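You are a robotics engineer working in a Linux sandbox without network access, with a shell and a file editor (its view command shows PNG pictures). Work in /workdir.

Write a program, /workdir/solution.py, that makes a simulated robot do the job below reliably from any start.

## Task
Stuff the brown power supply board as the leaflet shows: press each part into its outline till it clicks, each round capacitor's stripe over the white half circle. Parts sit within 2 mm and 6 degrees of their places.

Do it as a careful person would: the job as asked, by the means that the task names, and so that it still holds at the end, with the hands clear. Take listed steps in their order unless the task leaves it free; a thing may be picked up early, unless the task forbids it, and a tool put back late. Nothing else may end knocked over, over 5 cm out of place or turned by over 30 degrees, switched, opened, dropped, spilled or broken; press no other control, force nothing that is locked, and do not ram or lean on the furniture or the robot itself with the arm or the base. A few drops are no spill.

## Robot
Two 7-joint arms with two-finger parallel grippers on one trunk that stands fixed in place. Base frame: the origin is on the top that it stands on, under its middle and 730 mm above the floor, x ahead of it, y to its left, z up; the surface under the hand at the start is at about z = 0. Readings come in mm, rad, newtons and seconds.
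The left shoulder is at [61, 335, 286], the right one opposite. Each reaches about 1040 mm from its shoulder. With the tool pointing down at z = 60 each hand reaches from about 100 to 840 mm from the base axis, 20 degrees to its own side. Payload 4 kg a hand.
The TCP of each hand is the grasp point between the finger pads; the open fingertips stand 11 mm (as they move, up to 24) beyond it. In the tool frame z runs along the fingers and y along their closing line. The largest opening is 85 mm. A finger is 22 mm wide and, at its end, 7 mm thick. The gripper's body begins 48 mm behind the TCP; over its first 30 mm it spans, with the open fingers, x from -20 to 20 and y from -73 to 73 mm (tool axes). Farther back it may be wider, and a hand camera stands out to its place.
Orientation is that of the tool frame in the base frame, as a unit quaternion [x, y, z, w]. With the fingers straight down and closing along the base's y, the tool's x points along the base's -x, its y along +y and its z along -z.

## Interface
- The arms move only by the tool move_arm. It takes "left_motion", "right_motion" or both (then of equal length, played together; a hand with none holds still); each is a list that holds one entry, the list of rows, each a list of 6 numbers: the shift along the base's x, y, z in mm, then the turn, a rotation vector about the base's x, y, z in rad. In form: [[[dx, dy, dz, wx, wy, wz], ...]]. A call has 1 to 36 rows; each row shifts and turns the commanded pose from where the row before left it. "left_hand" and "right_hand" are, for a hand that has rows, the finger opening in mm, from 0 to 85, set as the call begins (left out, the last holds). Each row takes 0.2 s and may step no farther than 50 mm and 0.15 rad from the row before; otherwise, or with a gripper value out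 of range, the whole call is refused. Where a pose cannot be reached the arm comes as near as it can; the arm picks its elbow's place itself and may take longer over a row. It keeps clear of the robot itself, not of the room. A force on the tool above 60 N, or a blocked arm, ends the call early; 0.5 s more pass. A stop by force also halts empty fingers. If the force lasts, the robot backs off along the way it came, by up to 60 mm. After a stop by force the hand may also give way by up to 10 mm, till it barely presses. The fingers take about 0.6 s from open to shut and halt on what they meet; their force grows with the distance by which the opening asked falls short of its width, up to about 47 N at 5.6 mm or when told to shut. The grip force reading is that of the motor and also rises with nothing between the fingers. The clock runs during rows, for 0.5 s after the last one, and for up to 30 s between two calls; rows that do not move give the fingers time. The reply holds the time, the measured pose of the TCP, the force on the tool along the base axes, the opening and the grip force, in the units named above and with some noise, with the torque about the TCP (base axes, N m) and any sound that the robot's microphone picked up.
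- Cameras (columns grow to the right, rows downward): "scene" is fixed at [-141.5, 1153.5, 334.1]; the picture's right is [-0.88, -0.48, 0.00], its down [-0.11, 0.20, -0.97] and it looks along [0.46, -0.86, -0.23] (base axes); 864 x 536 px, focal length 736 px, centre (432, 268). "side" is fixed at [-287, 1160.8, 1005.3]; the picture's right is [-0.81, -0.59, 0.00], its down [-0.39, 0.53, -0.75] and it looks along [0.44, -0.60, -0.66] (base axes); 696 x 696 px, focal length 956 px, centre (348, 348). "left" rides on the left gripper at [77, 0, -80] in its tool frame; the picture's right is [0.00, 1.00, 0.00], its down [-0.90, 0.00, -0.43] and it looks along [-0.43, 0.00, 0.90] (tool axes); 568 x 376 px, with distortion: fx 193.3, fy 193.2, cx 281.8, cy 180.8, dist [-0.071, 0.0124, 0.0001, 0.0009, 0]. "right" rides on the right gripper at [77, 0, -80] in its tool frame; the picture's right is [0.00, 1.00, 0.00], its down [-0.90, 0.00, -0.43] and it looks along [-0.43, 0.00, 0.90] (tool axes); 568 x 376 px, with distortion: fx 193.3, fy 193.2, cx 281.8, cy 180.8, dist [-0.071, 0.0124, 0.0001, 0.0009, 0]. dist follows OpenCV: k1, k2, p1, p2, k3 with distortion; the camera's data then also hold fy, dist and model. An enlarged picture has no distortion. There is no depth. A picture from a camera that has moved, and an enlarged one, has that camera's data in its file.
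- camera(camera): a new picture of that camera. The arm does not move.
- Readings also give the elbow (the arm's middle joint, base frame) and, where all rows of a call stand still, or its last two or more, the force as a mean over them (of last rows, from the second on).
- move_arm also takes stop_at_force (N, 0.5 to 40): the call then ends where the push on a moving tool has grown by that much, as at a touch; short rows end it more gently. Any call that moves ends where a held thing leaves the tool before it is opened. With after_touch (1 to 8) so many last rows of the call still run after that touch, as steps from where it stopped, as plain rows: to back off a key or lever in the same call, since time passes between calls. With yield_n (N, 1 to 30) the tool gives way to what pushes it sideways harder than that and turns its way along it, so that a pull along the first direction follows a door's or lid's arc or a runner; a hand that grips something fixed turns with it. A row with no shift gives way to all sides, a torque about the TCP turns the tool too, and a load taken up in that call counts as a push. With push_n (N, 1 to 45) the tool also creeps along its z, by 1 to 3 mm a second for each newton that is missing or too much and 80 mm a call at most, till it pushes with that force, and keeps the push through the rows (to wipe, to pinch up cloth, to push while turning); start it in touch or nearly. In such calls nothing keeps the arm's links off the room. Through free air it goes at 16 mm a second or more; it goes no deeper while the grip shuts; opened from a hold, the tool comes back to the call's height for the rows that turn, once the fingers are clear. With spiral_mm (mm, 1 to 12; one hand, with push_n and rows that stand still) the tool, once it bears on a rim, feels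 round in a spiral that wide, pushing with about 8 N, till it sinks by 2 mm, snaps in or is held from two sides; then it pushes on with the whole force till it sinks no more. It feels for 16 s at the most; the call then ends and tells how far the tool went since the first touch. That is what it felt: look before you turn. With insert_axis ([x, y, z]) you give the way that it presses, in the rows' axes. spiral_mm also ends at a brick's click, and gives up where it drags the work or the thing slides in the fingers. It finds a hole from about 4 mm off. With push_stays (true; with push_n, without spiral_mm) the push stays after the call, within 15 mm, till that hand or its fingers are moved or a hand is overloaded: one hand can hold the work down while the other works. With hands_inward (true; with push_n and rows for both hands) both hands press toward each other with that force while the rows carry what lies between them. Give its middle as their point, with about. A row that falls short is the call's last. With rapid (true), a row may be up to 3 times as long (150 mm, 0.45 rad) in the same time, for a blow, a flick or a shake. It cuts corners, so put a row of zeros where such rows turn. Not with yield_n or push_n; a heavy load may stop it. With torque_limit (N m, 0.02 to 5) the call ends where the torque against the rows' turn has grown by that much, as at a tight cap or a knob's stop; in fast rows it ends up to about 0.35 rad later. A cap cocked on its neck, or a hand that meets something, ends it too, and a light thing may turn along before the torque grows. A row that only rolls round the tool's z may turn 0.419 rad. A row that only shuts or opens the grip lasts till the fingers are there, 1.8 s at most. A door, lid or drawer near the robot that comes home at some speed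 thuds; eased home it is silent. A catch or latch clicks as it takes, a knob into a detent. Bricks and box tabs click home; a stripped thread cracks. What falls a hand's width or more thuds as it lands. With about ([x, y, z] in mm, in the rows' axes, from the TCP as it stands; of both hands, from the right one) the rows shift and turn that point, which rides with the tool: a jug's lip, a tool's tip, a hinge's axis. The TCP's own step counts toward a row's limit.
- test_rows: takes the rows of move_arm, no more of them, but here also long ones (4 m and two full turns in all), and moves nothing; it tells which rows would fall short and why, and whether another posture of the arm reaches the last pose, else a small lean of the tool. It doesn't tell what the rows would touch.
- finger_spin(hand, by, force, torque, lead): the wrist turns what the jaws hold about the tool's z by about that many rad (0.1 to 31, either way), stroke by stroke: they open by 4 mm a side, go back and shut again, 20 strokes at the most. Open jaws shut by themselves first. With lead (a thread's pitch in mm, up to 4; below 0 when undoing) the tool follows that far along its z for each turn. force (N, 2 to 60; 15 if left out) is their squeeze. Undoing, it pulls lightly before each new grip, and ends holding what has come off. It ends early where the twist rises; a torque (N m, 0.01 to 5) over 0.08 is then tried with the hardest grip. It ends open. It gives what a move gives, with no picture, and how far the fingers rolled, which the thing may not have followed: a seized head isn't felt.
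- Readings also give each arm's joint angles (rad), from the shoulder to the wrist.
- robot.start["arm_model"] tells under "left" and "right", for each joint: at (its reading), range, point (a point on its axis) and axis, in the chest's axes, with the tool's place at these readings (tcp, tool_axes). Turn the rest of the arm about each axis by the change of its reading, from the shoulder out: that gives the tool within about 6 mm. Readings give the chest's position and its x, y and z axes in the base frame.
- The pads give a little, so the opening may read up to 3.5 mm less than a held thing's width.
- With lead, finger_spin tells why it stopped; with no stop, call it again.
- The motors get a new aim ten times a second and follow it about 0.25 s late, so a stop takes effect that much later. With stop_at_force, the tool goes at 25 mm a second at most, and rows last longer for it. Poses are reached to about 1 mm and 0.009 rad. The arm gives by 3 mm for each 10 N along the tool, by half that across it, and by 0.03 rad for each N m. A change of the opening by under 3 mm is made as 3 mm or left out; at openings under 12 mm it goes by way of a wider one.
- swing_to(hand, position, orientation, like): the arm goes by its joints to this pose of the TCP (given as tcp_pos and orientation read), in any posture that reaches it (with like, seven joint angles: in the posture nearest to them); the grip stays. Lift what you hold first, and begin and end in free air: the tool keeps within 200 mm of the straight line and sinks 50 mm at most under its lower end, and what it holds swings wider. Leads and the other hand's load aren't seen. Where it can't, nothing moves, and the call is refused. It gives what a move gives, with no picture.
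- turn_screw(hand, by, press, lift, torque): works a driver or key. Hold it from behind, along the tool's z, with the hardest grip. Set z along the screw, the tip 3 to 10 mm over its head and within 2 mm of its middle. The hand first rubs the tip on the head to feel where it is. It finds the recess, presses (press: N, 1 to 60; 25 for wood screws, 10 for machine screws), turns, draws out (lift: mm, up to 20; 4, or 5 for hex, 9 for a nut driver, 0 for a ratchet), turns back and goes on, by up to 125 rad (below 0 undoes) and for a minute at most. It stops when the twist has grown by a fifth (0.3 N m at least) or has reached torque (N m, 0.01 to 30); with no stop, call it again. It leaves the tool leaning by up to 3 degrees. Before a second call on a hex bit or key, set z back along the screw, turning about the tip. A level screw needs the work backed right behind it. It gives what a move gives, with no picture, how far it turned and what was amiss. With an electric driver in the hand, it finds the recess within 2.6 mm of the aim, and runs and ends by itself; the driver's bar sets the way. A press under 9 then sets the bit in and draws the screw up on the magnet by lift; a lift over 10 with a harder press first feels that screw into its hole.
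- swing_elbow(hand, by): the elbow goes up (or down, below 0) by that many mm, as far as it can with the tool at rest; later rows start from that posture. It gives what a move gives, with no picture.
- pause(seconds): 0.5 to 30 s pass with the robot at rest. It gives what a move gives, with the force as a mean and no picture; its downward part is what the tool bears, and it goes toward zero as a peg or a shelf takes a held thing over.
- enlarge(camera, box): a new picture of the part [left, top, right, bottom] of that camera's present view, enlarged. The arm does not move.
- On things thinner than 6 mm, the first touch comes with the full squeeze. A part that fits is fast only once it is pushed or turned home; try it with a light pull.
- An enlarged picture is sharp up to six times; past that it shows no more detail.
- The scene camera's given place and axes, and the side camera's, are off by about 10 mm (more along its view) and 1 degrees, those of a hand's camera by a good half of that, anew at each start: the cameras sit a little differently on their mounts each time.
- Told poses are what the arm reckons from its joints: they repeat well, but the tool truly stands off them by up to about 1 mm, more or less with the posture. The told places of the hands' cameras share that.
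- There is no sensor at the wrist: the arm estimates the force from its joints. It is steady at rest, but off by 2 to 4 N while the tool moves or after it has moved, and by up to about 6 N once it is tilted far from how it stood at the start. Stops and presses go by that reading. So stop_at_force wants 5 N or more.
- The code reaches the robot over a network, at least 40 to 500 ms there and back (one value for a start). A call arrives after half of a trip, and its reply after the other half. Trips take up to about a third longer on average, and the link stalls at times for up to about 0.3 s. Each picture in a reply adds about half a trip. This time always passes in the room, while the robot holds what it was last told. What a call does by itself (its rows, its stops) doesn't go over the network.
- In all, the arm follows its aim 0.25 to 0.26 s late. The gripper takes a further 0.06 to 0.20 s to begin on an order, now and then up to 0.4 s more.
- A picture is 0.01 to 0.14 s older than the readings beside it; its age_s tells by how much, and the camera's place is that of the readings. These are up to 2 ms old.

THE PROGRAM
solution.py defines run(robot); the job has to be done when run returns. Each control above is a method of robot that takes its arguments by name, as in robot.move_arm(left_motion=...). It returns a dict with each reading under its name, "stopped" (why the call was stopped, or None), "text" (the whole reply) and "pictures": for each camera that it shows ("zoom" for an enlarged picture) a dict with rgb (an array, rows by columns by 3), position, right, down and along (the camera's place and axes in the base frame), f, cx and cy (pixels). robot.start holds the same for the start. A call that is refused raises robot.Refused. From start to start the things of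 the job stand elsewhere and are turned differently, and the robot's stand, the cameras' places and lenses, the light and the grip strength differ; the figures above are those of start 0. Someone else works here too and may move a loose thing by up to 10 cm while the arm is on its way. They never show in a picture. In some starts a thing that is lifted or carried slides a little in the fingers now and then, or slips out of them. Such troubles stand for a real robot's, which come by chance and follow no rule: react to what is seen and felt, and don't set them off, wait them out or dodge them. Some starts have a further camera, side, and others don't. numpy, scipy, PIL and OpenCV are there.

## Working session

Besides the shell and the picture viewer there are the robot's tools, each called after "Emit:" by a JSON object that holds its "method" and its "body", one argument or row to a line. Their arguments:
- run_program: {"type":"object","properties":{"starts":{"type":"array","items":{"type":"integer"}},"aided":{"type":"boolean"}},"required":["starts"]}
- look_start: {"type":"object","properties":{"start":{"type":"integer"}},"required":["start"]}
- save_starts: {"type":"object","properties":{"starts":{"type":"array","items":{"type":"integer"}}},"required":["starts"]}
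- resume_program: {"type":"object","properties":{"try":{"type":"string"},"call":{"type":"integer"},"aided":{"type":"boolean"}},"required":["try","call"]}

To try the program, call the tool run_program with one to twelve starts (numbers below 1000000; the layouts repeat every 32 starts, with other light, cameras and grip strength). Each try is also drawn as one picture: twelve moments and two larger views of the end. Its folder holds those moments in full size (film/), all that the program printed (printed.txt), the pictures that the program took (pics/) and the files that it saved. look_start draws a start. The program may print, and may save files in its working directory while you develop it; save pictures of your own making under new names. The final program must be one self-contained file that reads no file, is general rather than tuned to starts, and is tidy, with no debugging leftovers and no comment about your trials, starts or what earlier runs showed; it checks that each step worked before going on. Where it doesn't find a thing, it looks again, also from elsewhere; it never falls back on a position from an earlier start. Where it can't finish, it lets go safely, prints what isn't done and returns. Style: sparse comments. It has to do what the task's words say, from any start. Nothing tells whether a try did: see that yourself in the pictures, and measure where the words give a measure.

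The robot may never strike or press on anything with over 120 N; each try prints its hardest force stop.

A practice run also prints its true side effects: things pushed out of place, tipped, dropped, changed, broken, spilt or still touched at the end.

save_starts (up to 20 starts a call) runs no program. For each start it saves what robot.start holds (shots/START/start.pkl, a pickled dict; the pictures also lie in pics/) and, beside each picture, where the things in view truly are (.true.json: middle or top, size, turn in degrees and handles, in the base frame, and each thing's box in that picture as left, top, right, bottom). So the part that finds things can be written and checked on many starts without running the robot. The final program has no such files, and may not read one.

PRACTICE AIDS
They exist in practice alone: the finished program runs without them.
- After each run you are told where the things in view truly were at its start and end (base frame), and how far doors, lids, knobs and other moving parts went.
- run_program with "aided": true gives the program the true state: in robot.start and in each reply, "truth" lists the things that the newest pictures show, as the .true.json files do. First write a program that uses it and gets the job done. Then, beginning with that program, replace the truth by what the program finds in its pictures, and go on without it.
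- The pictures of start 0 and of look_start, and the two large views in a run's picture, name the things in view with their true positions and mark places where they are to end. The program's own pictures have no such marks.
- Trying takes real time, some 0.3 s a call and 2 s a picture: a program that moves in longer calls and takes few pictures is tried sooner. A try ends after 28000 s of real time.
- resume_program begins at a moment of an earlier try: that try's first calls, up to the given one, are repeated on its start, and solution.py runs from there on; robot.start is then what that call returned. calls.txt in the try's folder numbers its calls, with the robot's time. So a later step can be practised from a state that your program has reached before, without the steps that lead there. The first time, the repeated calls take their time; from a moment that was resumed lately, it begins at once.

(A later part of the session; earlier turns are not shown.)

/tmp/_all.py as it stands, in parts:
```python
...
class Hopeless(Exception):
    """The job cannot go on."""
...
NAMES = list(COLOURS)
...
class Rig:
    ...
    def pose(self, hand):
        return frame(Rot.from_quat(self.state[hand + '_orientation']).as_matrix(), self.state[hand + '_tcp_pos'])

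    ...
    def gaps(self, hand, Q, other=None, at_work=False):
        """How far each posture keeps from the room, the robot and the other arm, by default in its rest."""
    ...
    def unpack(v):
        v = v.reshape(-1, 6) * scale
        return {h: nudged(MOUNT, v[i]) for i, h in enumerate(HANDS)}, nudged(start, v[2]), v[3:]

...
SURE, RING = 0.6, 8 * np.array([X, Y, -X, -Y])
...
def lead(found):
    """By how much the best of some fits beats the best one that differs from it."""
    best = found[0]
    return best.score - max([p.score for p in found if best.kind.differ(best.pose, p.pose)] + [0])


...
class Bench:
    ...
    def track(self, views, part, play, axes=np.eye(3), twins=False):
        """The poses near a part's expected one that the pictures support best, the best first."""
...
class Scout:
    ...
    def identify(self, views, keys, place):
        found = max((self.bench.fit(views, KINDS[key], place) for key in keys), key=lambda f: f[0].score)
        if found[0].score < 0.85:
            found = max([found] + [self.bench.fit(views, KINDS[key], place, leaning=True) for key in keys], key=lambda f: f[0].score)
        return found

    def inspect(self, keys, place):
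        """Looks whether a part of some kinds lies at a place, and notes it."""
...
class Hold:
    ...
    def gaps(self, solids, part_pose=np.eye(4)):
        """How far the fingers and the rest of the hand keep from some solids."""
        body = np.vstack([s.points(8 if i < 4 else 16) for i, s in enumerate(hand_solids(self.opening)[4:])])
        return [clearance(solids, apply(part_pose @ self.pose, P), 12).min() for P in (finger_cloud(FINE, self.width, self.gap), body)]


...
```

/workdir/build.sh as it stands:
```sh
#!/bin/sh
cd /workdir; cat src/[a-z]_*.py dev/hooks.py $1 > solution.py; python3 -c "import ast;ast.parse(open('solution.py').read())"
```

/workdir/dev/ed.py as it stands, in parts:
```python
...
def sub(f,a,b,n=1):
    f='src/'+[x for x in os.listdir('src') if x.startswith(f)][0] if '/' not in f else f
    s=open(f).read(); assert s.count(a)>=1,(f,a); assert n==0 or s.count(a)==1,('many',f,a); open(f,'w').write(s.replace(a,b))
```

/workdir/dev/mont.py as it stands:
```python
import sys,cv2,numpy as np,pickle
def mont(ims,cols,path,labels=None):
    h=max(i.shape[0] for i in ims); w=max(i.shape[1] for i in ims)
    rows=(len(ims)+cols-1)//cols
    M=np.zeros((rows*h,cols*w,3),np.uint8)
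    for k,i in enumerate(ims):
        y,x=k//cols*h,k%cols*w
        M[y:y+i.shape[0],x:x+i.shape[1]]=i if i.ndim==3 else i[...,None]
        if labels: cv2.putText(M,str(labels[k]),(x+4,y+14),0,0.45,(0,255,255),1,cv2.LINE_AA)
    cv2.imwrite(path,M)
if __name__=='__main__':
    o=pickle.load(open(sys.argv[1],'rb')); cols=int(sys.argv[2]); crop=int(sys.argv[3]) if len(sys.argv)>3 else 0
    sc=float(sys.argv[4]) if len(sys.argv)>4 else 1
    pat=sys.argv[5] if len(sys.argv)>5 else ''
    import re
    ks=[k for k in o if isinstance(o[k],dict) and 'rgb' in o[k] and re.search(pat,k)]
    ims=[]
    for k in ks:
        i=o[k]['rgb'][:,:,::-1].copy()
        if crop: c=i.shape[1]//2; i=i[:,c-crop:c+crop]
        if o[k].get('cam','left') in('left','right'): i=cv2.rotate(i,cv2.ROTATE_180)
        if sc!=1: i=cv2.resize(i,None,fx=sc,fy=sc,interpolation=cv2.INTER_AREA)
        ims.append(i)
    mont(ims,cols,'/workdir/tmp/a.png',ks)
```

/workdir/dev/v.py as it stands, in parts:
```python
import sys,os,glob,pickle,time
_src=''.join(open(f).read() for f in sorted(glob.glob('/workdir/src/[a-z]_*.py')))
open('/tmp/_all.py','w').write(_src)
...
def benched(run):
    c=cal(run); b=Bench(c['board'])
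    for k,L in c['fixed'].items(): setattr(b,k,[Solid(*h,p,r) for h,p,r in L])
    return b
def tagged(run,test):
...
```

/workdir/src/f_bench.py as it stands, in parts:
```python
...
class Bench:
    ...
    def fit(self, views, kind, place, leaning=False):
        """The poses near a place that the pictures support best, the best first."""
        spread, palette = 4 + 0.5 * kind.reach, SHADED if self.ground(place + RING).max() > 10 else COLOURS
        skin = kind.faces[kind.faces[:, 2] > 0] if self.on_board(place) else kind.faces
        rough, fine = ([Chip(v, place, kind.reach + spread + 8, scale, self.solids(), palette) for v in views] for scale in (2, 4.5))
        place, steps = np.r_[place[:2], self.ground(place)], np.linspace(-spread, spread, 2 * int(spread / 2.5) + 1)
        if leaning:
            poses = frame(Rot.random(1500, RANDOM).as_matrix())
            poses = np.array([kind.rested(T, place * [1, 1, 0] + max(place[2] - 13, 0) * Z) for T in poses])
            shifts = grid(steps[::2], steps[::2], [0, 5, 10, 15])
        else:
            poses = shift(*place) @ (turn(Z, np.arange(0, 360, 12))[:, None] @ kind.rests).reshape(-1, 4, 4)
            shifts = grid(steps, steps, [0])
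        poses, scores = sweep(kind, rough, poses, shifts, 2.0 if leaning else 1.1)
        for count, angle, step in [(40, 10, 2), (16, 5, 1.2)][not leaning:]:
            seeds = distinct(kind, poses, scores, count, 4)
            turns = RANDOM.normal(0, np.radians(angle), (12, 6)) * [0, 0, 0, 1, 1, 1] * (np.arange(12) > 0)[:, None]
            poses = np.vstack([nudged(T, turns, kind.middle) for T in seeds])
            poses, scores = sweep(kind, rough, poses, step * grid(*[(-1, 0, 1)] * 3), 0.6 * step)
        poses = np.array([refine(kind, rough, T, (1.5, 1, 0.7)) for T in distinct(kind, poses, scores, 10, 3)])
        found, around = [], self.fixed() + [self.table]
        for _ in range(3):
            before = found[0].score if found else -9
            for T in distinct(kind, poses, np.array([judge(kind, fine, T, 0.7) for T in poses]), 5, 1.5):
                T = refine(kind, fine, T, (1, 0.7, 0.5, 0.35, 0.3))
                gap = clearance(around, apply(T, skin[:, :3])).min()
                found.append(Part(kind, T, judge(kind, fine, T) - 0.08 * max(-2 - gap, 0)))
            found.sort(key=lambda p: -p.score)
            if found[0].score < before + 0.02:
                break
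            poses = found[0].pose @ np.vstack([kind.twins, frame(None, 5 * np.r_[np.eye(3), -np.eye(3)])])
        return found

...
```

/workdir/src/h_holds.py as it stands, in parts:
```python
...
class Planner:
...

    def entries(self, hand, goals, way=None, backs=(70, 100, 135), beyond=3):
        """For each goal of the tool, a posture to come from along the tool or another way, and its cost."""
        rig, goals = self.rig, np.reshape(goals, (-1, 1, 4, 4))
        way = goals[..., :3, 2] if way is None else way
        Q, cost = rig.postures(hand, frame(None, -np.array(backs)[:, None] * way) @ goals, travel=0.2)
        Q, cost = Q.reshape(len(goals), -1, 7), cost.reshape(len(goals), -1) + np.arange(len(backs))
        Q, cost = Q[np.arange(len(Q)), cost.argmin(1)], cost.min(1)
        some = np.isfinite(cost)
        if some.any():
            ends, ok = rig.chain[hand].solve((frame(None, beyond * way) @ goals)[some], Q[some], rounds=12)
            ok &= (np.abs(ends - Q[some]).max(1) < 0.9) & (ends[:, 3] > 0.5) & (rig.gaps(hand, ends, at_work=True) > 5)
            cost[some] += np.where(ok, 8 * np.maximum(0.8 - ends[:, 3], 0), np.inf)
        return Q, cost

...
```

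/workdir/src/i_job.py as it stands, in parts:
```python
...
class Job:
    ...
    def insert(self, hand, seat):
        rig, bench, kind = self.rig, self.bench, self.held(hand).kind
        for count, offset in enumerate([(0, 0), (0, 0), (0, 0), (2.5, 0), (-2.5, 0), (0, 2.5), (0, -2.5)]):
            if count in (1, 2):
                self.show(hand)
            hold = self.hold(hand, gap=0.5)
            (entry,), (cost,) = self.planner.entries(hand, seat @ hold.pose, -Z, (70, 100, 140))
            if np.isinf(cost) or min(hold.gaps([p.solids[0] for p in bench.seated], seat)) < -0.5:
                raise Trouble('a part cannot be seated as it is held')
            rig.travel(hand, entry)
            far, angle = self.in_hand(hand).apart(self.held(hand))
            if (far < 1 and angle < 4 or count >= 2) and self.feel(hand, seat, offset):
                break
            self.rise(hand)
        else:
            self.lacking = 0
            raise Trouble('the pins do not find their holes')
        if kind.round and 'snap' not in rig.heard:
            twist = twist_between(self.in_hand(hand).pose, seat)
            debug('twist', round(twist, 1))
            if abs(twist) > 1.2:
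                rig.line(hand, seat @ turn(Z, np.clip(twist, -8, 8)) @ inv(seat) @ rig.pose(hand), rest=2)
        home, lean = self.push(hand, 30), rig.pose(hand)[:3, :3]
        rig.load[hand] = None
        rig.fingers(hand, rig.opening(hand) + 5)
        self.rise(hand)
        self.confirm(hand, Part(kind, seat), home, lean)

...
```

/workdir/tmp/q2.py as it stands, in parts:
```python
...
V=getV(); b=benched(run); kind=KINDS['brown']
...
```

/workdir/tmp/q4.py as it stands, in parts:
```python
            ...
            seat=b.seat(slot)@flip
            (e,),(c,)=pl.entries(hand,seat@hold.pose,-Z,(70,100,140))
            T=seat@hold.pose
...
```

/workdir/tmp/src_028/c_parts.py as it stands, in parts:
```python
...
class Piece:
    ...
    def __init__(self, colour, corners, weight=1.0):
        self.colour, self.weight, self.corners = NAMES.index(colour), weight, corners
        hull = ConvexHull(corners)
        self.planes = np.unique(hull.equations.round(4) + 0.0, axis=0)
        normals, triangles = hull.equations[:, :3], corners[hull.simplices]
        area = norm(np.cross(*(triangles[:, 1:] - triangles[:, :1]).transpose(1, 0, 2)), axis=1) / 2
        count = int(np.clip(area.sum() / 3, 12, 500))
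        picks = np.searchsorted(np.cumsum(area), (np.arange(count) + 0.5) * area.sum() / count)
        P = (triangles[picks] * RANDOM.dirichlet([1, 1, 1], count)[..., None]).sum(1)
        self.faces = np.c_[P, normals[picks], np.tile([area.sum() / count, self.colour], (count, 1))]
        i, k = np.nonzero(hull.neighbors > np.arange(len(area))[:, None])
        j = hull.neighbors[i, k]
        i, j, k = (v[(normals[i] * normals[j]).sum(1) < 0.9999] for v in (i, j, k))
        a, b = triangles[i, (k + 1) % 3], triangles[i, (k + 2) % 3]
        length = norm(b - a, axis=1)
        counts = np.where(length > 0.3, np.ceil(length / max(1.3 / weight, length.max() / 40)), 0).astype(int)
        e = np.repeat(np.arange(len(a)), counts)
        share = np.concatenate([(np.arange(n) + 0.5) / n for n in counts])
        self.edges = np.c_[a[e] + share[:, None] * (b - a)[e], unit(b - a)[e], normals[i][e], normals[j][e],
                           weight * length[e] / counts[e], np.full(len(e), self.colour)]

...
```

```bash
cd /workdir && export OMP_NUM_THREADS=1 OPENBLAS_NUM_THREADS=1; cp -r src tmp/src_034; cat dev/ed.py; cat > tmp/e1.py <<'E'
exec(open('/workdir/dev/ed.py').read())
sub('h_','''backs=(70, 100, 135), beyond=3):
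        """For each goal of the tool, a posture to come from along the tool or another way, and its cost."""''','''backs=(70, 100, 135), beyond=3, ease=0):
        """For each goal of the tool, a posture to come from along the tool or another way, and its cost.
        With ease, the arm may come nearer to its limits than a plan may."""''')
sub('h_','''Q[some], rounds=12)
            ok &= (np.abs(ends - Q[some]).max(1) < 0.9) & (ends[:, 3] > 0.5) & (rig.gaps(hand, ends, at_work=True) > 5)''','''Q[some], 0.08 - ease / 3, 12)
            ok &= (np.abs(ends - Q[some]).max(1) < 0.9 + ease) & (ends[:, 3] > 0.5 - ease) & (rig.gaps(hand, ends, at_work=True) > 5)''')
sub('i_','-Z, (70, 100, 140))','-Z, (70, 100, 140), ease=0.18)')
sub('f_','steps[::2], [0, 5, 10, 15])','steps[::2], range(-15, 20, 5))')
sub('f_','- 0.08 * max(-2 - gap, 0)))','- 0.08 * np.clip(-2 - gap, 0, 3)))')
E
python3 tmp/e1.py; sed -i 's/(70,100,140))$/(70,100,140),ease=0.18)/' tmp/q4.py; python3 tmp/q4.py | cut -c1-100
cat > tmp/q6.py <<'E'
exec(open('/workdir/tmp/q2.py').read().split("views=V")[0])
sc=Scout(None,b)
for key in [k for k in V if k.startswith(('revisit','clue'))]:
    place=np.array([420,169.6,24.]) if key=='revisit' else np.array(key.split()[4:],float)
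    t=time.time(); f=sc.identify(V[key],['brown'],place); print(key,round(f[0].score,2),round(lead(f),2),f[0].middle,f[0].pose[:3,2],round(time.time()-t,1))
E
python3 tmp/q6.py
```

```text
import os
os.chdir('/workdir')
def sub(f,a,b,n=1):
    f='src/'+[x for x in os.listdir('src') if x.startswith(f)][0] if '/' not in f else f
    s=open(f).read(); assert s.count(a)>=1,(f,a); assert n==0 or s.count(a)==1,('many',f,a); open(f,'w').write(s.replace(a,b))
026_start10 ('relay', -104, 6) right [321. 210.] 
   cost inf gaps [12. 12.] z [ 1.   -0.01  0.  ] y [ 0.01  1.   -0.01]
026_start14 ('green', 68, 18) right [271. 459.] 
   cost 4.3 gaps [12. 12.] z [ 0.07  0.13 -0.99] y [-0.87  0.49  0.01]
026_start7 ('red', -18, -52) left [322. 410.] 
   cost 1.5 gaps [12. 12.] z [ 0.02 -0.15 -0.99] y [ 1.   -0.    0.02]
   cost inf gaps [12. 12.] z [-0.02  0.15 -0.99] y [-1.    0.    0.02]
028_start34 ('brown', -60, -50) left [321. 210.] 
   cost inf gaps [12. 12.] z [ 0.01 -0.03 -1.  ] y [-0.85 -0.53  0.01]
028_start35 ('relay', -104, 6) right [321. 310.] 
   cost 4.0 gaps [12. 12.] z [ 0.01  0.27 -0.96] y [-1.    0.   -0.01]
028_start37 ('red', -18, -52) left [321. 410.] 
   cost 1.5 gaps [12. 12.] z [ 0.02 -0.17 -0.99] y [ 1.   -0.01  0.03]
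   cost inf gaps [12. 12.] z [-0.02  0.16 -0.99] y [-1.    0.01  0.02]
028_start37 ('teal', 20, -52) right [321. 410.] 
   cost 3.2 gaps [12. 12.] z [-0.    0.14 -0.99] y [ 1.   -0.01 -0.  ]
028_start40 ('yellow', -66, 6) right [321. 310.] 
   cost 3.8 gaps [12. 12.] z [-0.03  0.15 -0.99] y [ 1.    0.02 -0.03]
   cost inf gaps [12. 12.] z [ 0.03 -0.15 -0.99] y [-1.   -0.02 -0.03]
028_start46 ('green', 68, 18) right [271. 460.] 
   cost 4.5 gaps [12. 12.] z [ 0.07  0.12 -0.99] y [-0.87  0.5  -0.  ]
034_start39 ('brown', -60, -50) left [321. 410.] 
   cost 1.5 gaps [10.3 12. ] z [ 0.03  0.02 -1.  ] y [ 0.55 -0.84 -0.  ]
revisit 0.89 0.23 [421.14 170.01   7.93] [-0. -0.  1.] 2.2
clue 1 any 1.59 420.6 171.6 11.0 0.65 0.25 [420.98 170.08   7.44] [0. 0. 1.] 2.8
clue 1 brown 1.59 415.3 166.7 11.0 0.75 0.18 [421.13 169.98   7.63] [ 0.   -0.01  1.  ] 2.2
clue 2 dark 1.21 414.9 160.5 11.0 0.83 0.18 [421.34 169.36   7.76] [0.01 0.   1.  ] 1.9
clue 3 dark 1.17 428.8 181.4 11.0 0.73 0.19 [421.41 169.71   7.71] [0.01 0.   1.  ] 2.0
clue 4 any 1.07 419.0 160.0 11.0 0.68 0.25 [421.58 169.54   7.49] [ 0.01 -0.    1.  ] 2.8
```

```bash
cd /workdir && export OMP_NUM_THREADS=1 OPENBLAS_NUM_THREADS=1; cat > tmp/q7.py <<'E'
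exec(open('/workdir/dev/v.py').read())
import re
for run in sorted(glob.glob('/workdir/runs/034_*')+glob.glob('/workdir/runs/028_*')):
    L=open(run+'/log.txt').read().splitlines(); run=os.path.basename(run)
    want={}
    for l in L:
        m=re.match(r"inspect (clue .*?) (\[.*?\]) \[.*?\] (\w+) score (\S+) lead \S+ (\d) (\[.*?\])",l)
        if m and float(m[4])<0.8: want[m[1]]=(eval(m[2]),m[3],float(m[4]),m[6])
    if not want: continue
    V=tagged(run,lambda d:d['tag'] in want); b=benched(run); sc=Scout(None,b)
    for tag,(keys,lab,score,mid) in want.items():
        f=sc.identify(V[tag][:4],keys,np.array(tag.split()[4:],float))
        print(run,tag,lab,score,mid,'->',f[0].kind.label,round(f[0].score,2),f[0].middle,'!!!' if (f[0].score>SURE)!=(score>SURE) else '',flush=True)
E
timeout 570 python3 tmp/q7.py > tmp/q7.txt; wc -l tmp/q7.txt; awk '{print}' tmp/q7.txt | sed -E 's/ +/ /g' | awk -F'-> ' '{split($2,a," "); if (a[2]>0.42) print}' | cut -c1-170
```

```text
97 tmp/q7.txt
028_start32 clue 10 brown 2.15 430.0 256.1 11.0 brown 0.73 [426.3 247.71 12.55] -> brown 0.73 [426.29 247.72 12.34] 
028_start36 clue 19 dark 1.02 332.8 576.6 11.0 black 0.4 [344.26 579.65 6.67] -> black 0.46 [343.3 569.6 13.16] 
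028_start36 clue 20 any 1.96 337.0 572.9 11.0 short 0.44 [335.16 578.71 8.57] -> sink 0.96 [337.74 566.01 11.37] !!!
028_start36 clue 1 copper 1.69 322.4 404.6 11.0 choke 0.65 [320.53 400.22 15.64] -> choke 0.68 [320.54 400.26 16.23] 
028_start36 clue 1 copper 1.73 320.9 405.2 11.0 choke 0.7 [321.09 400.49 17.21] -> choke 0.84 [321.12 401.6 16.08] 
028_start36 clue 1 copper 1.69 328.4 405.1 11.0 choke 0.66 [328.59 400.33 15.47] -> choke 0.63 [328.65 401.3 16.09] 
028_start36 clue 1 copper 1.82 331.7 404.0 11.0 choke 0.73 [330.91 401.15 15.99] -> choke 0.77 [330.89 401.82 15.81] 
028_start40 clue 7 teal 2.63 198.5 -98.5 11.0 teal 0.59 [198.68 -99.65 9.38] -> teal 0.58 [198.68 -99.65 9.09] 
028_start40 clue 15 dark 1.60 410.8 437.2 11.0 black 0.45 [412.96 426.71 22.51] -> black 0.45 [412.94 427.3 22.34] 
028_start41 clue 17 dark 1.34 327.4 174.7 11.0 black 0.45 [325.2 178.79 7.56] -> teal 0.49 [333.44 186.59 17.22] 
028_start41 clue 5 any 0.49 415.5 379.4 11.0 black 0.48 [413. 389.33 10.9 ] -> black 0.47 [412.51 389.37 10.21] 
028_start41 clue 7 any 0.46 247.2 426.9 41.3 long 0.44 [251.33 429.95 24.55] -> long 0.44 [257.37 430.02 24.95] 
028_start41 clue 1 dark 1.00 718.2 403.2 11.0 teal 0.47 [732.5 411.61 20.82] -> choke 0.49 [704.62 416.18 17.53] 
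028_start41 clue 1 cream 0.79 411.5 209.5 11.0 short 0.43 [420.24 209.93 21.49] -> short 0.47 [419.46 212.14 4.62] 
028_start41 clue 5 any 0.51 239.6 187.7 41.3 long 0.45 [265.88 190.53 30.47] -> short 0.47 [246.22 179.49 33.16] 
028_start41 clue 7 any 0.49 411.7 382.8 11.0 black 0.47 [411.81 391.26 21.04] -> black 0.46 [412.06 393.55 21.51] 
028_start46 clue 13 cream 1.80 73.3 21.0 11.0 short 0.5 [71.84 22. 5.17] -> short 0.5 [71.84 22.01 4.81] 
028_start46 clue 23 dark 1.04 337.9 593.2 11.0 black 0.49 [356.23 603.75 7.05] -> black 0.5 [355.94 603.65 8.69] 
028_start46 clue 27 any 1.19 73.9 21.9 11.0 short 0.43 [71.84 21.85 5.17] -> short 0.43 [71.84 21.85 4.99] 
028_start46 clue 28 cream 0.77 683.4 594.4 11.0 long 0.26 [668.19 590.17 1.83] -> long 0.54 [669.14 582.91 1.04] 
028_start46 clue 29 cream 0.55 362.5 357.4 11.0 short 0.55 [370.64 357.75 5.08] -> short 0.55 [370.56 357.77 6.38] 
028_start46 clue 34 any 0.46 328.2 595.5 11.0 black 0.48 [314.28 604.05 11.89] -> black 0.47 [315.59 604.12 11.62] 
028_start46 clue 7 dark 0.56 234.0 593.3 11.0 black 0.38 [247.77 606.34 14.93] -> black 0.48 [237.1 603.81 6.09] 
028_start46 clue 1 dark 0.66 378.3 373.4 11.0 black 0.45 [369.51 379.44 8.95] -> black 0.47 [393.21 375.29 13.81] 
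028_start46 clue 3 dark 0.67 376.8 372.7 11.0 black 0.42 [374.14 381.17 14.07] -> black 0.51 [388.89 365.67 20.92] 
028_start46 clue 3 dark 0.50 364.0 341.4 11.0 black 0.44 [371.82 334.35 21.92] -> black 0.46 [372.03 334. 22.3 ] 
028_start46 clue 6 dark 0.58 354.6 595.4 11.0 black 0.42 [362.54 609.5 12. ] -> black 0.44 [363.84 610.87 10.99] 
028_start46 clue 3 dark 0.73 363.2 571.4 11.0 black 0.42 [368.52 562.28 24.98] -> black 0.47 [369.22 562.35 25.63] 
```

```bash
cd /workdir && cat src/e_board.py; grep -n "debug(\|trace(\|record(\|keep(\|versus(\|dump(\|_TAG\|_time\|\.label\| as trouble\| as refusal" src/*.py | cut -c1-110 | wc -l; python3 -c "import pyflakes" ; python3 --version
```

```text
# The board, and the cameras' mounts as measured on its holes

BOARD_SIZE, BOARD_TOP = np.array([250, 170]), 30.3


def slant(bearings, tilts):
    """Directions that lean from straight down, in degrees."""
    a, b = np.radians(grid(np.atleast_1d(bearings), np.atleast_1d(tilts))).T
    return np.stack([np.cos(a) * np.sin(b), np.sin(a) * np.sin(b), -np.cos(b)], 1)


def board_outline(view):
    xs, ys = np.arange(50, 700, 2.0), np.arange(-500, 900, 2.0)
    image, seen = view.flat(shift(z=BOARD_TOP), xs, ys)
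    r, g, b = np.log(image + 8.0).transpose(2, 0, 1)
    mask = (seen & (r - g > 0.08) & (r - g < 0.65) & (g - b > 0.28)).astype('u1')
    mask = cv2.morphologyEx(mask, cv2.MORPH_CLOSE, np.ones((3, 3)))
    mask = cv2.drawContours(mask, cv2.findContours(mask, cv2.RETR_EXTERNAL, cv2.CHAIN_APPROX_SIMPLE)[0], -1, 1, -1)
    mask = cv2.morphologyEx(mask, cv2.MORPH_OPEN, cv2.getStructuringElement(cv2.MORPH_ELLIPSE, (29, 29)))
    for contour in cv2.findContours(mask, cv2.RETR_EXTERNAL, cv2.CHAIN_APPROX_SIMPLE)[0]:
        corners = cv2.boxPoints(cv2.minAreaRect(contour))[:, ::-1] * 2 + [xs[0], ys[0]]
        long, short = sorted(np.diff(corners[:3], axis=0), key=norm, reverse=True)
        if np.allclose([norm(long), norm(short)], BOARD_SIZE, rtol=0.13) and 4 * cv2.contourArea(contour) > 0.7 * BOARD_SIZE.prod():
            return aimed(Z, np.r_[short * np.sign(short[0]), 0], np.r_[corners.mean(0), BOARD_TOP])
    return None


def dark_holes(view, board, step=0.25, half=8):
    """Where the picture shows dark dots in light rings, on the board's plane."""
    xs, ys = np.arange(-160, 160, step), np.arange(-120, 120, step)
    image, seen = view.flat(board, xs, ys)
    blue = image[..., 2].astype('f4')
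    radius = norm(np.mgrid[-half:half + 1, -half:half + 1], axis=0) * step
    disc = radius < 1.8
    pattern = cv2.GaussianBlur((radius > 1.15).astype('f4'), (0, 0), 1.2)
    pattern, disc = (pattern - pattern[disc].mean()) * disc, (disc / disc.sum()).astype('f4')
    spread = np.sqrt(np.maximum(cv2.filter2D(blue ** 2, -1, disc) - cv2.filter2D(blue, -1, disc) ** 2, 0) + 20)
    match = cv2.filter2D(blue, -1, pattern / norm(pattern)) / spread * np.sqrt(disc.max())
    match *= cv2.erode(seen.astype('u1'), np.ones((21, 21)), borderValue=0)
    i, j = np.nonzero((match == cv2.dilate(match, np.ones((11, 11)))) & (match > 0.68))
    fine = [vertex(match[i - a, j - b], match[i, j], match[i + a, j + b]) for a, b in ((1, 0), (0, 1))]
    return np.c_[xs[i] + fine[0] * step, ys[j] + fine[1] * step]


def match_holes(view, board):
    """Pairs the board's holes with pixels."""
    dots = dark_holes(view, board)
    best, guesses = (np.zeros((0, 3)), np.zeros((0, 2))), []
    if len(dots) < 8:
        return best
    for scale in np.arange(0.86, 1.15, 0.02):
        scaled = (dots - dots.mean(0)) * scale + dots.mean(0)
        shifts = (HOLES[:, None, :2] - scaled).reshape(-1, 2)
        shifts = shifts[norm(shifts, axis=1) < 45]
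        votes = (norm(shifts[:, None] - shifts, axis=2) < 2.2).sum(1)
        guesses += [(votes[i], scaled + shifts[i]) for i in np.argsort(-votes)[:2]]
    for _, moved in sorted(guesses, key=lambda g: -g[0])[:6]:
        for tolerance in (2.4, 2.2, 1.8, 1.2, 0.8):
            gap = norm(moved[:, None] - HOLES[:, :2], axis=2)
            near, close = gap.argmin(1), gap.min(1) < tolerance
            if close.sum() < 8:
                break
            A = np.c_[dots, np.ones(len(dots))]
            moved = A @ np.linalg.lstsq(A[close], HOLES[near[close], :2], rcond=None)[0]
        if close.sum() >= max(8, len(best[0]) + 1):
            best = HOLES[near[close]], view.pixels(apply(board, np.c_[dots, np.zeros(len(dots))][close]))
    return best


def adjust(stations, board):
    """The mounts of the cameras and the pose of the board that best explain the holes seen."""
    scale = np.r_[np.ones(3), np.full(3, 0.01)]
    start = frame(board[:3, :3], np.r_[board[:2, 3], BOARD_TOP])
    prior = np.r_[[12, 12, 12, 1.5, 1.5, 1.5] * 2, 30, 30, 0.4, 0.1, 0.1, 10, [0.3, 0.3, 0.3, 0.05, 0.05, 0.05] * len(stations)]

    def unpack(v):
        v = v.reshape(-1, 6) * scale
        return {h: nudged(MOUNT, v[i]) for i, h in enumerate(HANDS)}, nudged(start, v[2]), v[3:]

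    def errors(v):
        mounts, board, offsets = unpack(v)
        out = [v / prior]
        for station, offset in zip(stations, offsets):
            for view, holes, pixels in station:
                view.pose = nudged(view.tool, offset) @ mounts[view.hand]
                miss = (view.pixels(apply(board, holes)) - pixels).ravel() / 0.35
                out.append(miss / (1 + miss ** 2 / 4) ** 0.25)
        return np.concatenate(out)

    result = least_squares(errors, np.zeros(len(prior)), max_nfev=12)
    debug('adjust', [sum(len(s[1]) for s in st) for st in stations], 'rms', np.sqrt(np.mean(result.fun[len(prior):] ** 2)) * 0.35, result.x[:18], np.abs(result.x[18:]).reshape(-1, 6).max(0))
    return unpack(result.x)[:2]


def find_board(rig):
    for hand, x, y in [('left', 340, 350), ('left', 340, 520), ('left', 340, 180), ('right', 340, 0), ('right', 340, -200)]:
        rig.fingers(hand, 85, rest=1)
        rig.reach(hand, rig.viewpoints(hand, np.array([x, y, 0]), -Z, 430))
        board = board_outline(rig.picture(hand))
        if board is not None:
            return board
    raise Trouble('the board was not found')


def calibrate(rig, board):
    stations = []
    for hand in HANDS:
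        rig.fingers(hand, 85, rest=1)
        patch = apply(board, grid([-115 if hand == 'left' else -30, 110], [-62, 62], [0]))
        poses = rig.viewpoints(hand, patch.mean(0), np.r_[[-Z], slant(range(0, 360, 45), [25, 42])], 260)
        poses = poses[poses[:, 2, 3] > 150]
        used, good = [], 0
        while good < 3:
            if len(used) > 7:
                raise Trouble(f'the {hand} camera does not make out the holes of the board')
            novelty = [np.minimum(norm(rotvec(poses[:, :3, :3] @ T[:3, :3].T), axis=1), 1.5)
                       + 2 * np.minimum(norm(poses[:, :3, 2] - T[:3, 2], axis=1), 0.6) for T in used]
            used.append(poses[rig.reach(hand, poses, -4 * np.min(novelty, 0) if used else 0)])
            rig.call('pause', seconds=0.5)
            views = rig.close_ups(hand, patch, zoom=4)
            if not stations:
                board = max((board, board @ turn(Z, 180)), key=lambda B: sum(len(match_holes(v, B)[0]) for v in views))
            station = [(v, *match_holes(v, board)) for v in views]
            if sum(len(s[1]) for s in station) >= 14:
                stations.append([s for s in station if len(s[1])])
                good += 1
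                if good != 2:
                    rig.mount, board = adjust(stations, board)
    return board
48
Python 3.13.15Traceback (most recent call last):
  File "<string>", line 1, in <module>
    import pyflakes
ModuleNotFoundError: No module named 'pyflakes'
```

```bash
cd /workdir && export OMP_NUM_THREADS=1 OPENBLAS_NUM_THREADS=1; cat > dev/final.py <<'E'
import glob,re,ast,sys
s=''.join(open(f).read() for f in sorted(glob.glob('/workdir/src/[a-z]_*.py')))
drop=re.compile(r"\s*(debug\(|trace\(|record\(|keep\(|dump\(|_TAG\[0\] =|for _k, _v in|last = tries)")
s=''.join(l for l in s.splitlines(True) if not drop.match(l))
def sub(a,b):
    global s
    assert s.count(a)==1,(s.count(a),a); s=s.replace(a,b)
exec(open('/workdir/dev/final_subs.py').read())
t=ast.parse(s)
for bad in ('debug','trace','_TAG','versus','_time','pickle','open(','.label'): assert bad not in s,bad
# unused names
for f in [n for n in ast.walk(t) if isinstance(n,ast.FunctionDef)]:
    st={n.id for n in ast.walk(f) if isinstance(n,ast.Name) and isinstance(n.ctx,ast.Store)}|{a.arg for a in f.args.args}|{h.name for h in ast.walk(f) if isinstance(h,ast.ExceptHandler) and h.name}
    ld={n.id for n in ast.walk(f) if isinstance(n,ast.Name) and isinstance(n.ctx,ast.Load)}
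    if st-ld-{'_','self'}: print('unused in',f.name,st-ld-{'_','self'})
names=[n.name for n in ast.walk(t) if isinstance(n,(ast.FunctionDef,ast.ClassDef))]+[n.id for a in t.body if isinstance(a,ast.Assign) for n in ast.walk(a) if isinstance(n,ast.Name) and isinstance(n.ctx,ast.Store)]
for n in set(names):
    if len(re.findall(r'\b%s\b'%n,s))<2: print('never used',n)
for a in {n.attr for n in ast.walk(t) if isinstance(n,ast.Attribute) and isinstance(n.ctx,ast.Store)}-{n.attr for n in ast.walk(t) if isinstance(n,ast.Attribute) and isinstance(n.ctx,ast.Load)}: print('attr never read',a)
open(sys.argv[1],'w').write(s); print(len(s.splitlines()),'lines, longest',max(map(len,s.splitlines())))
E
cat > dev/final_subs.py <<'E'
sub('''            except self.robot.Refused as refusal:
''','''            except self.robot.Refused:
''')
sub('''            except Trouble as trouble:
                continue
            rig.call''','''            except Trouble:
                continue
            rig.call''')
sub('''            try:
                if not self.inspect(keys + sorted(set(lacking) - set(keys)) * (len(lacking) < 3), place):
                    self.barren.append((key, place))
            except Trouble as trouble:
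                continue
''','''            with suppress(Trouble):
                if not self.inspect(keys + sorted(set(lacking) - set(keys)) * (len(lacking) < 3), place):
                    self.barren.append((key, place))
''')
sub('''            except (Trouble, rig.robot.Refused) as trouble:
        raise Hopeless(f'a {kind.name} could not be seated')''','''            except (Trouble, rig.robot.Refused) as trouble:
                reason = trouble
        raise Hopeless(f'a {kind.name} could not be seated ({reason})')''')
sub('''    result = least_squares(errors, np.zeros(len(prior)), max_nfev=12)
    return unpack(result.x)[:2]''','''    return unpack(least_squares(errors, np.zeros(len(prior)), max_nfev=12).x)[:2]''')
sub('''        seen = self.bench.track([view], part, (1.5, 0.4, 0.3, 1, 2.5, 1), axes)[0]
        return seen''','''        return self.bench.track([view], part, (1.5, 0.4, 0.3, 1, 2.5, 1), axes)[0]''')
E
python3 dev/final.py tmp/final.py; awk 'length>135' tmp/final.py | wc -l; cat dev/mock.py | head -30
```

```text
attr never read weight
2124 lines, longest 145
10
exec(open('/workdir/dev/v.py').read())
_TAG=['']
def trace(*a): pass
def keep(*a): pass
def versus(*a): return ''
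VERB=os.environ.get('V')
def debug(*a):
    if VERB or a[0] in ('==','TROUBLE','stand','recover'): print(*a,flush=True)
class Mock:
    class Refused(Exception): pass
    def __init__(self,s):
        self.start=pickle.load(open(f'/workdir/shots/{s}/start.pkl','rb')); self.st=dict(self.start); self.st.setdefault('stopped',None); self.width=20; self.t=0
        self.chain={h:Chain(self.start['arm_model'][h],self.start['chest position']) for h in HANDS}; self.worst=99
    def put(self,h,q):
        T=self.chain[h].forward(q)[0][0]; self.st=dict(self.st)
        self.st.update({h+'_joint angles':list(q),h+'_tcp_pos':list(T[:3,3]),h+'_orientation':list(Rot.from_matrix(T[:3,:3]).as_quat())})
    def out(self,dt,stopped=None,text=''):
        self.t+=dt; self.st=dict(self.st,time=self.t,stopped=stopped,text=text); return self.st
    def swing_to(self,hand,position,orientation,like): self.put(hand,np.array(like)); return self.out(3)
    def pause(self,seconds): return self.out(seconds)
    def move_arm(self,**k):
        h='left' if 'left_motion' in k else 'right'; q=np.array(self.st[h+'_joint angles']); T=self.chain[h].forward(q)[0][0]; rows=k[h+'_motion'][0]
        assert 1<=len(rows)<=36
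        for r in rows:
            assert norm(r[:3])<=50 and norm(r[3:])<=.15,r
            T=nudged(T,r); q,ok=self.chain[h].solve(T,q,margin=0.0); q=q[0]
            if not ok[0]: print('   falls short',h,T[:3,3],q)
        self.put(h,q)
        if h+'_hand' in k: self.st[h+'_grip_width']=k[h+'_hand'] or self.width
        if 'spiral_mm' in k: return self.out(5,'it sank','heard: snap')
```

```bash
cd /workdir && export OMP_NUM_THREADS=1 OPENBLAS_NUM_THREADS=1; python3 - <<'E'
exec(open('/workdir/dev/ed.py').read())
sub('c_parts',"self.colour, self.weight, self.corners = NAMES.index(colour), weight, corners","self.colour, self.corners = NAMES.index(colour), corners")
E
./build.sh && timeout 500 python3 dev/mock.py 7 | tail -3 | cut -c1-200
```

```text
== ('sink', 23, 58) 1168 sink [256.46 753.53   7.51] left give cost 2.0 w 40.0 gap 4.5 [-1.  0.  0.] down [ 0. -0. -1.]
== ('sink', 86, 58) 1238 sink [431.88 -76.74   7.55] right give cost 1.2 w 40.0 gap 4.5 [1. 0. 0.] down [ 0.01  0.   -1.  ]
done 7 time 1304 cpu 49
```

```bash
cd /workdir && ./build.sh && grep -c "ease" solution.py && grep -n "range(-15, 20, 5)\|np.clip(-2 - gap" solution.py | cut -c1-140 && ls runs | tail -3 && df -h /workdir | tail -1
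```

```text
9
1252:            shifts = grid(steps[::2], steps[::2], range(-15, 20, 5))
1269:                found.append(Part(kind, T, judge(kind, fine, T) - 0.08 * np.clip(-2 - gap, 0, 3)))
034_start45
034_start46
034_start47
/dev/vda        252G   23G   60G  28% /
```

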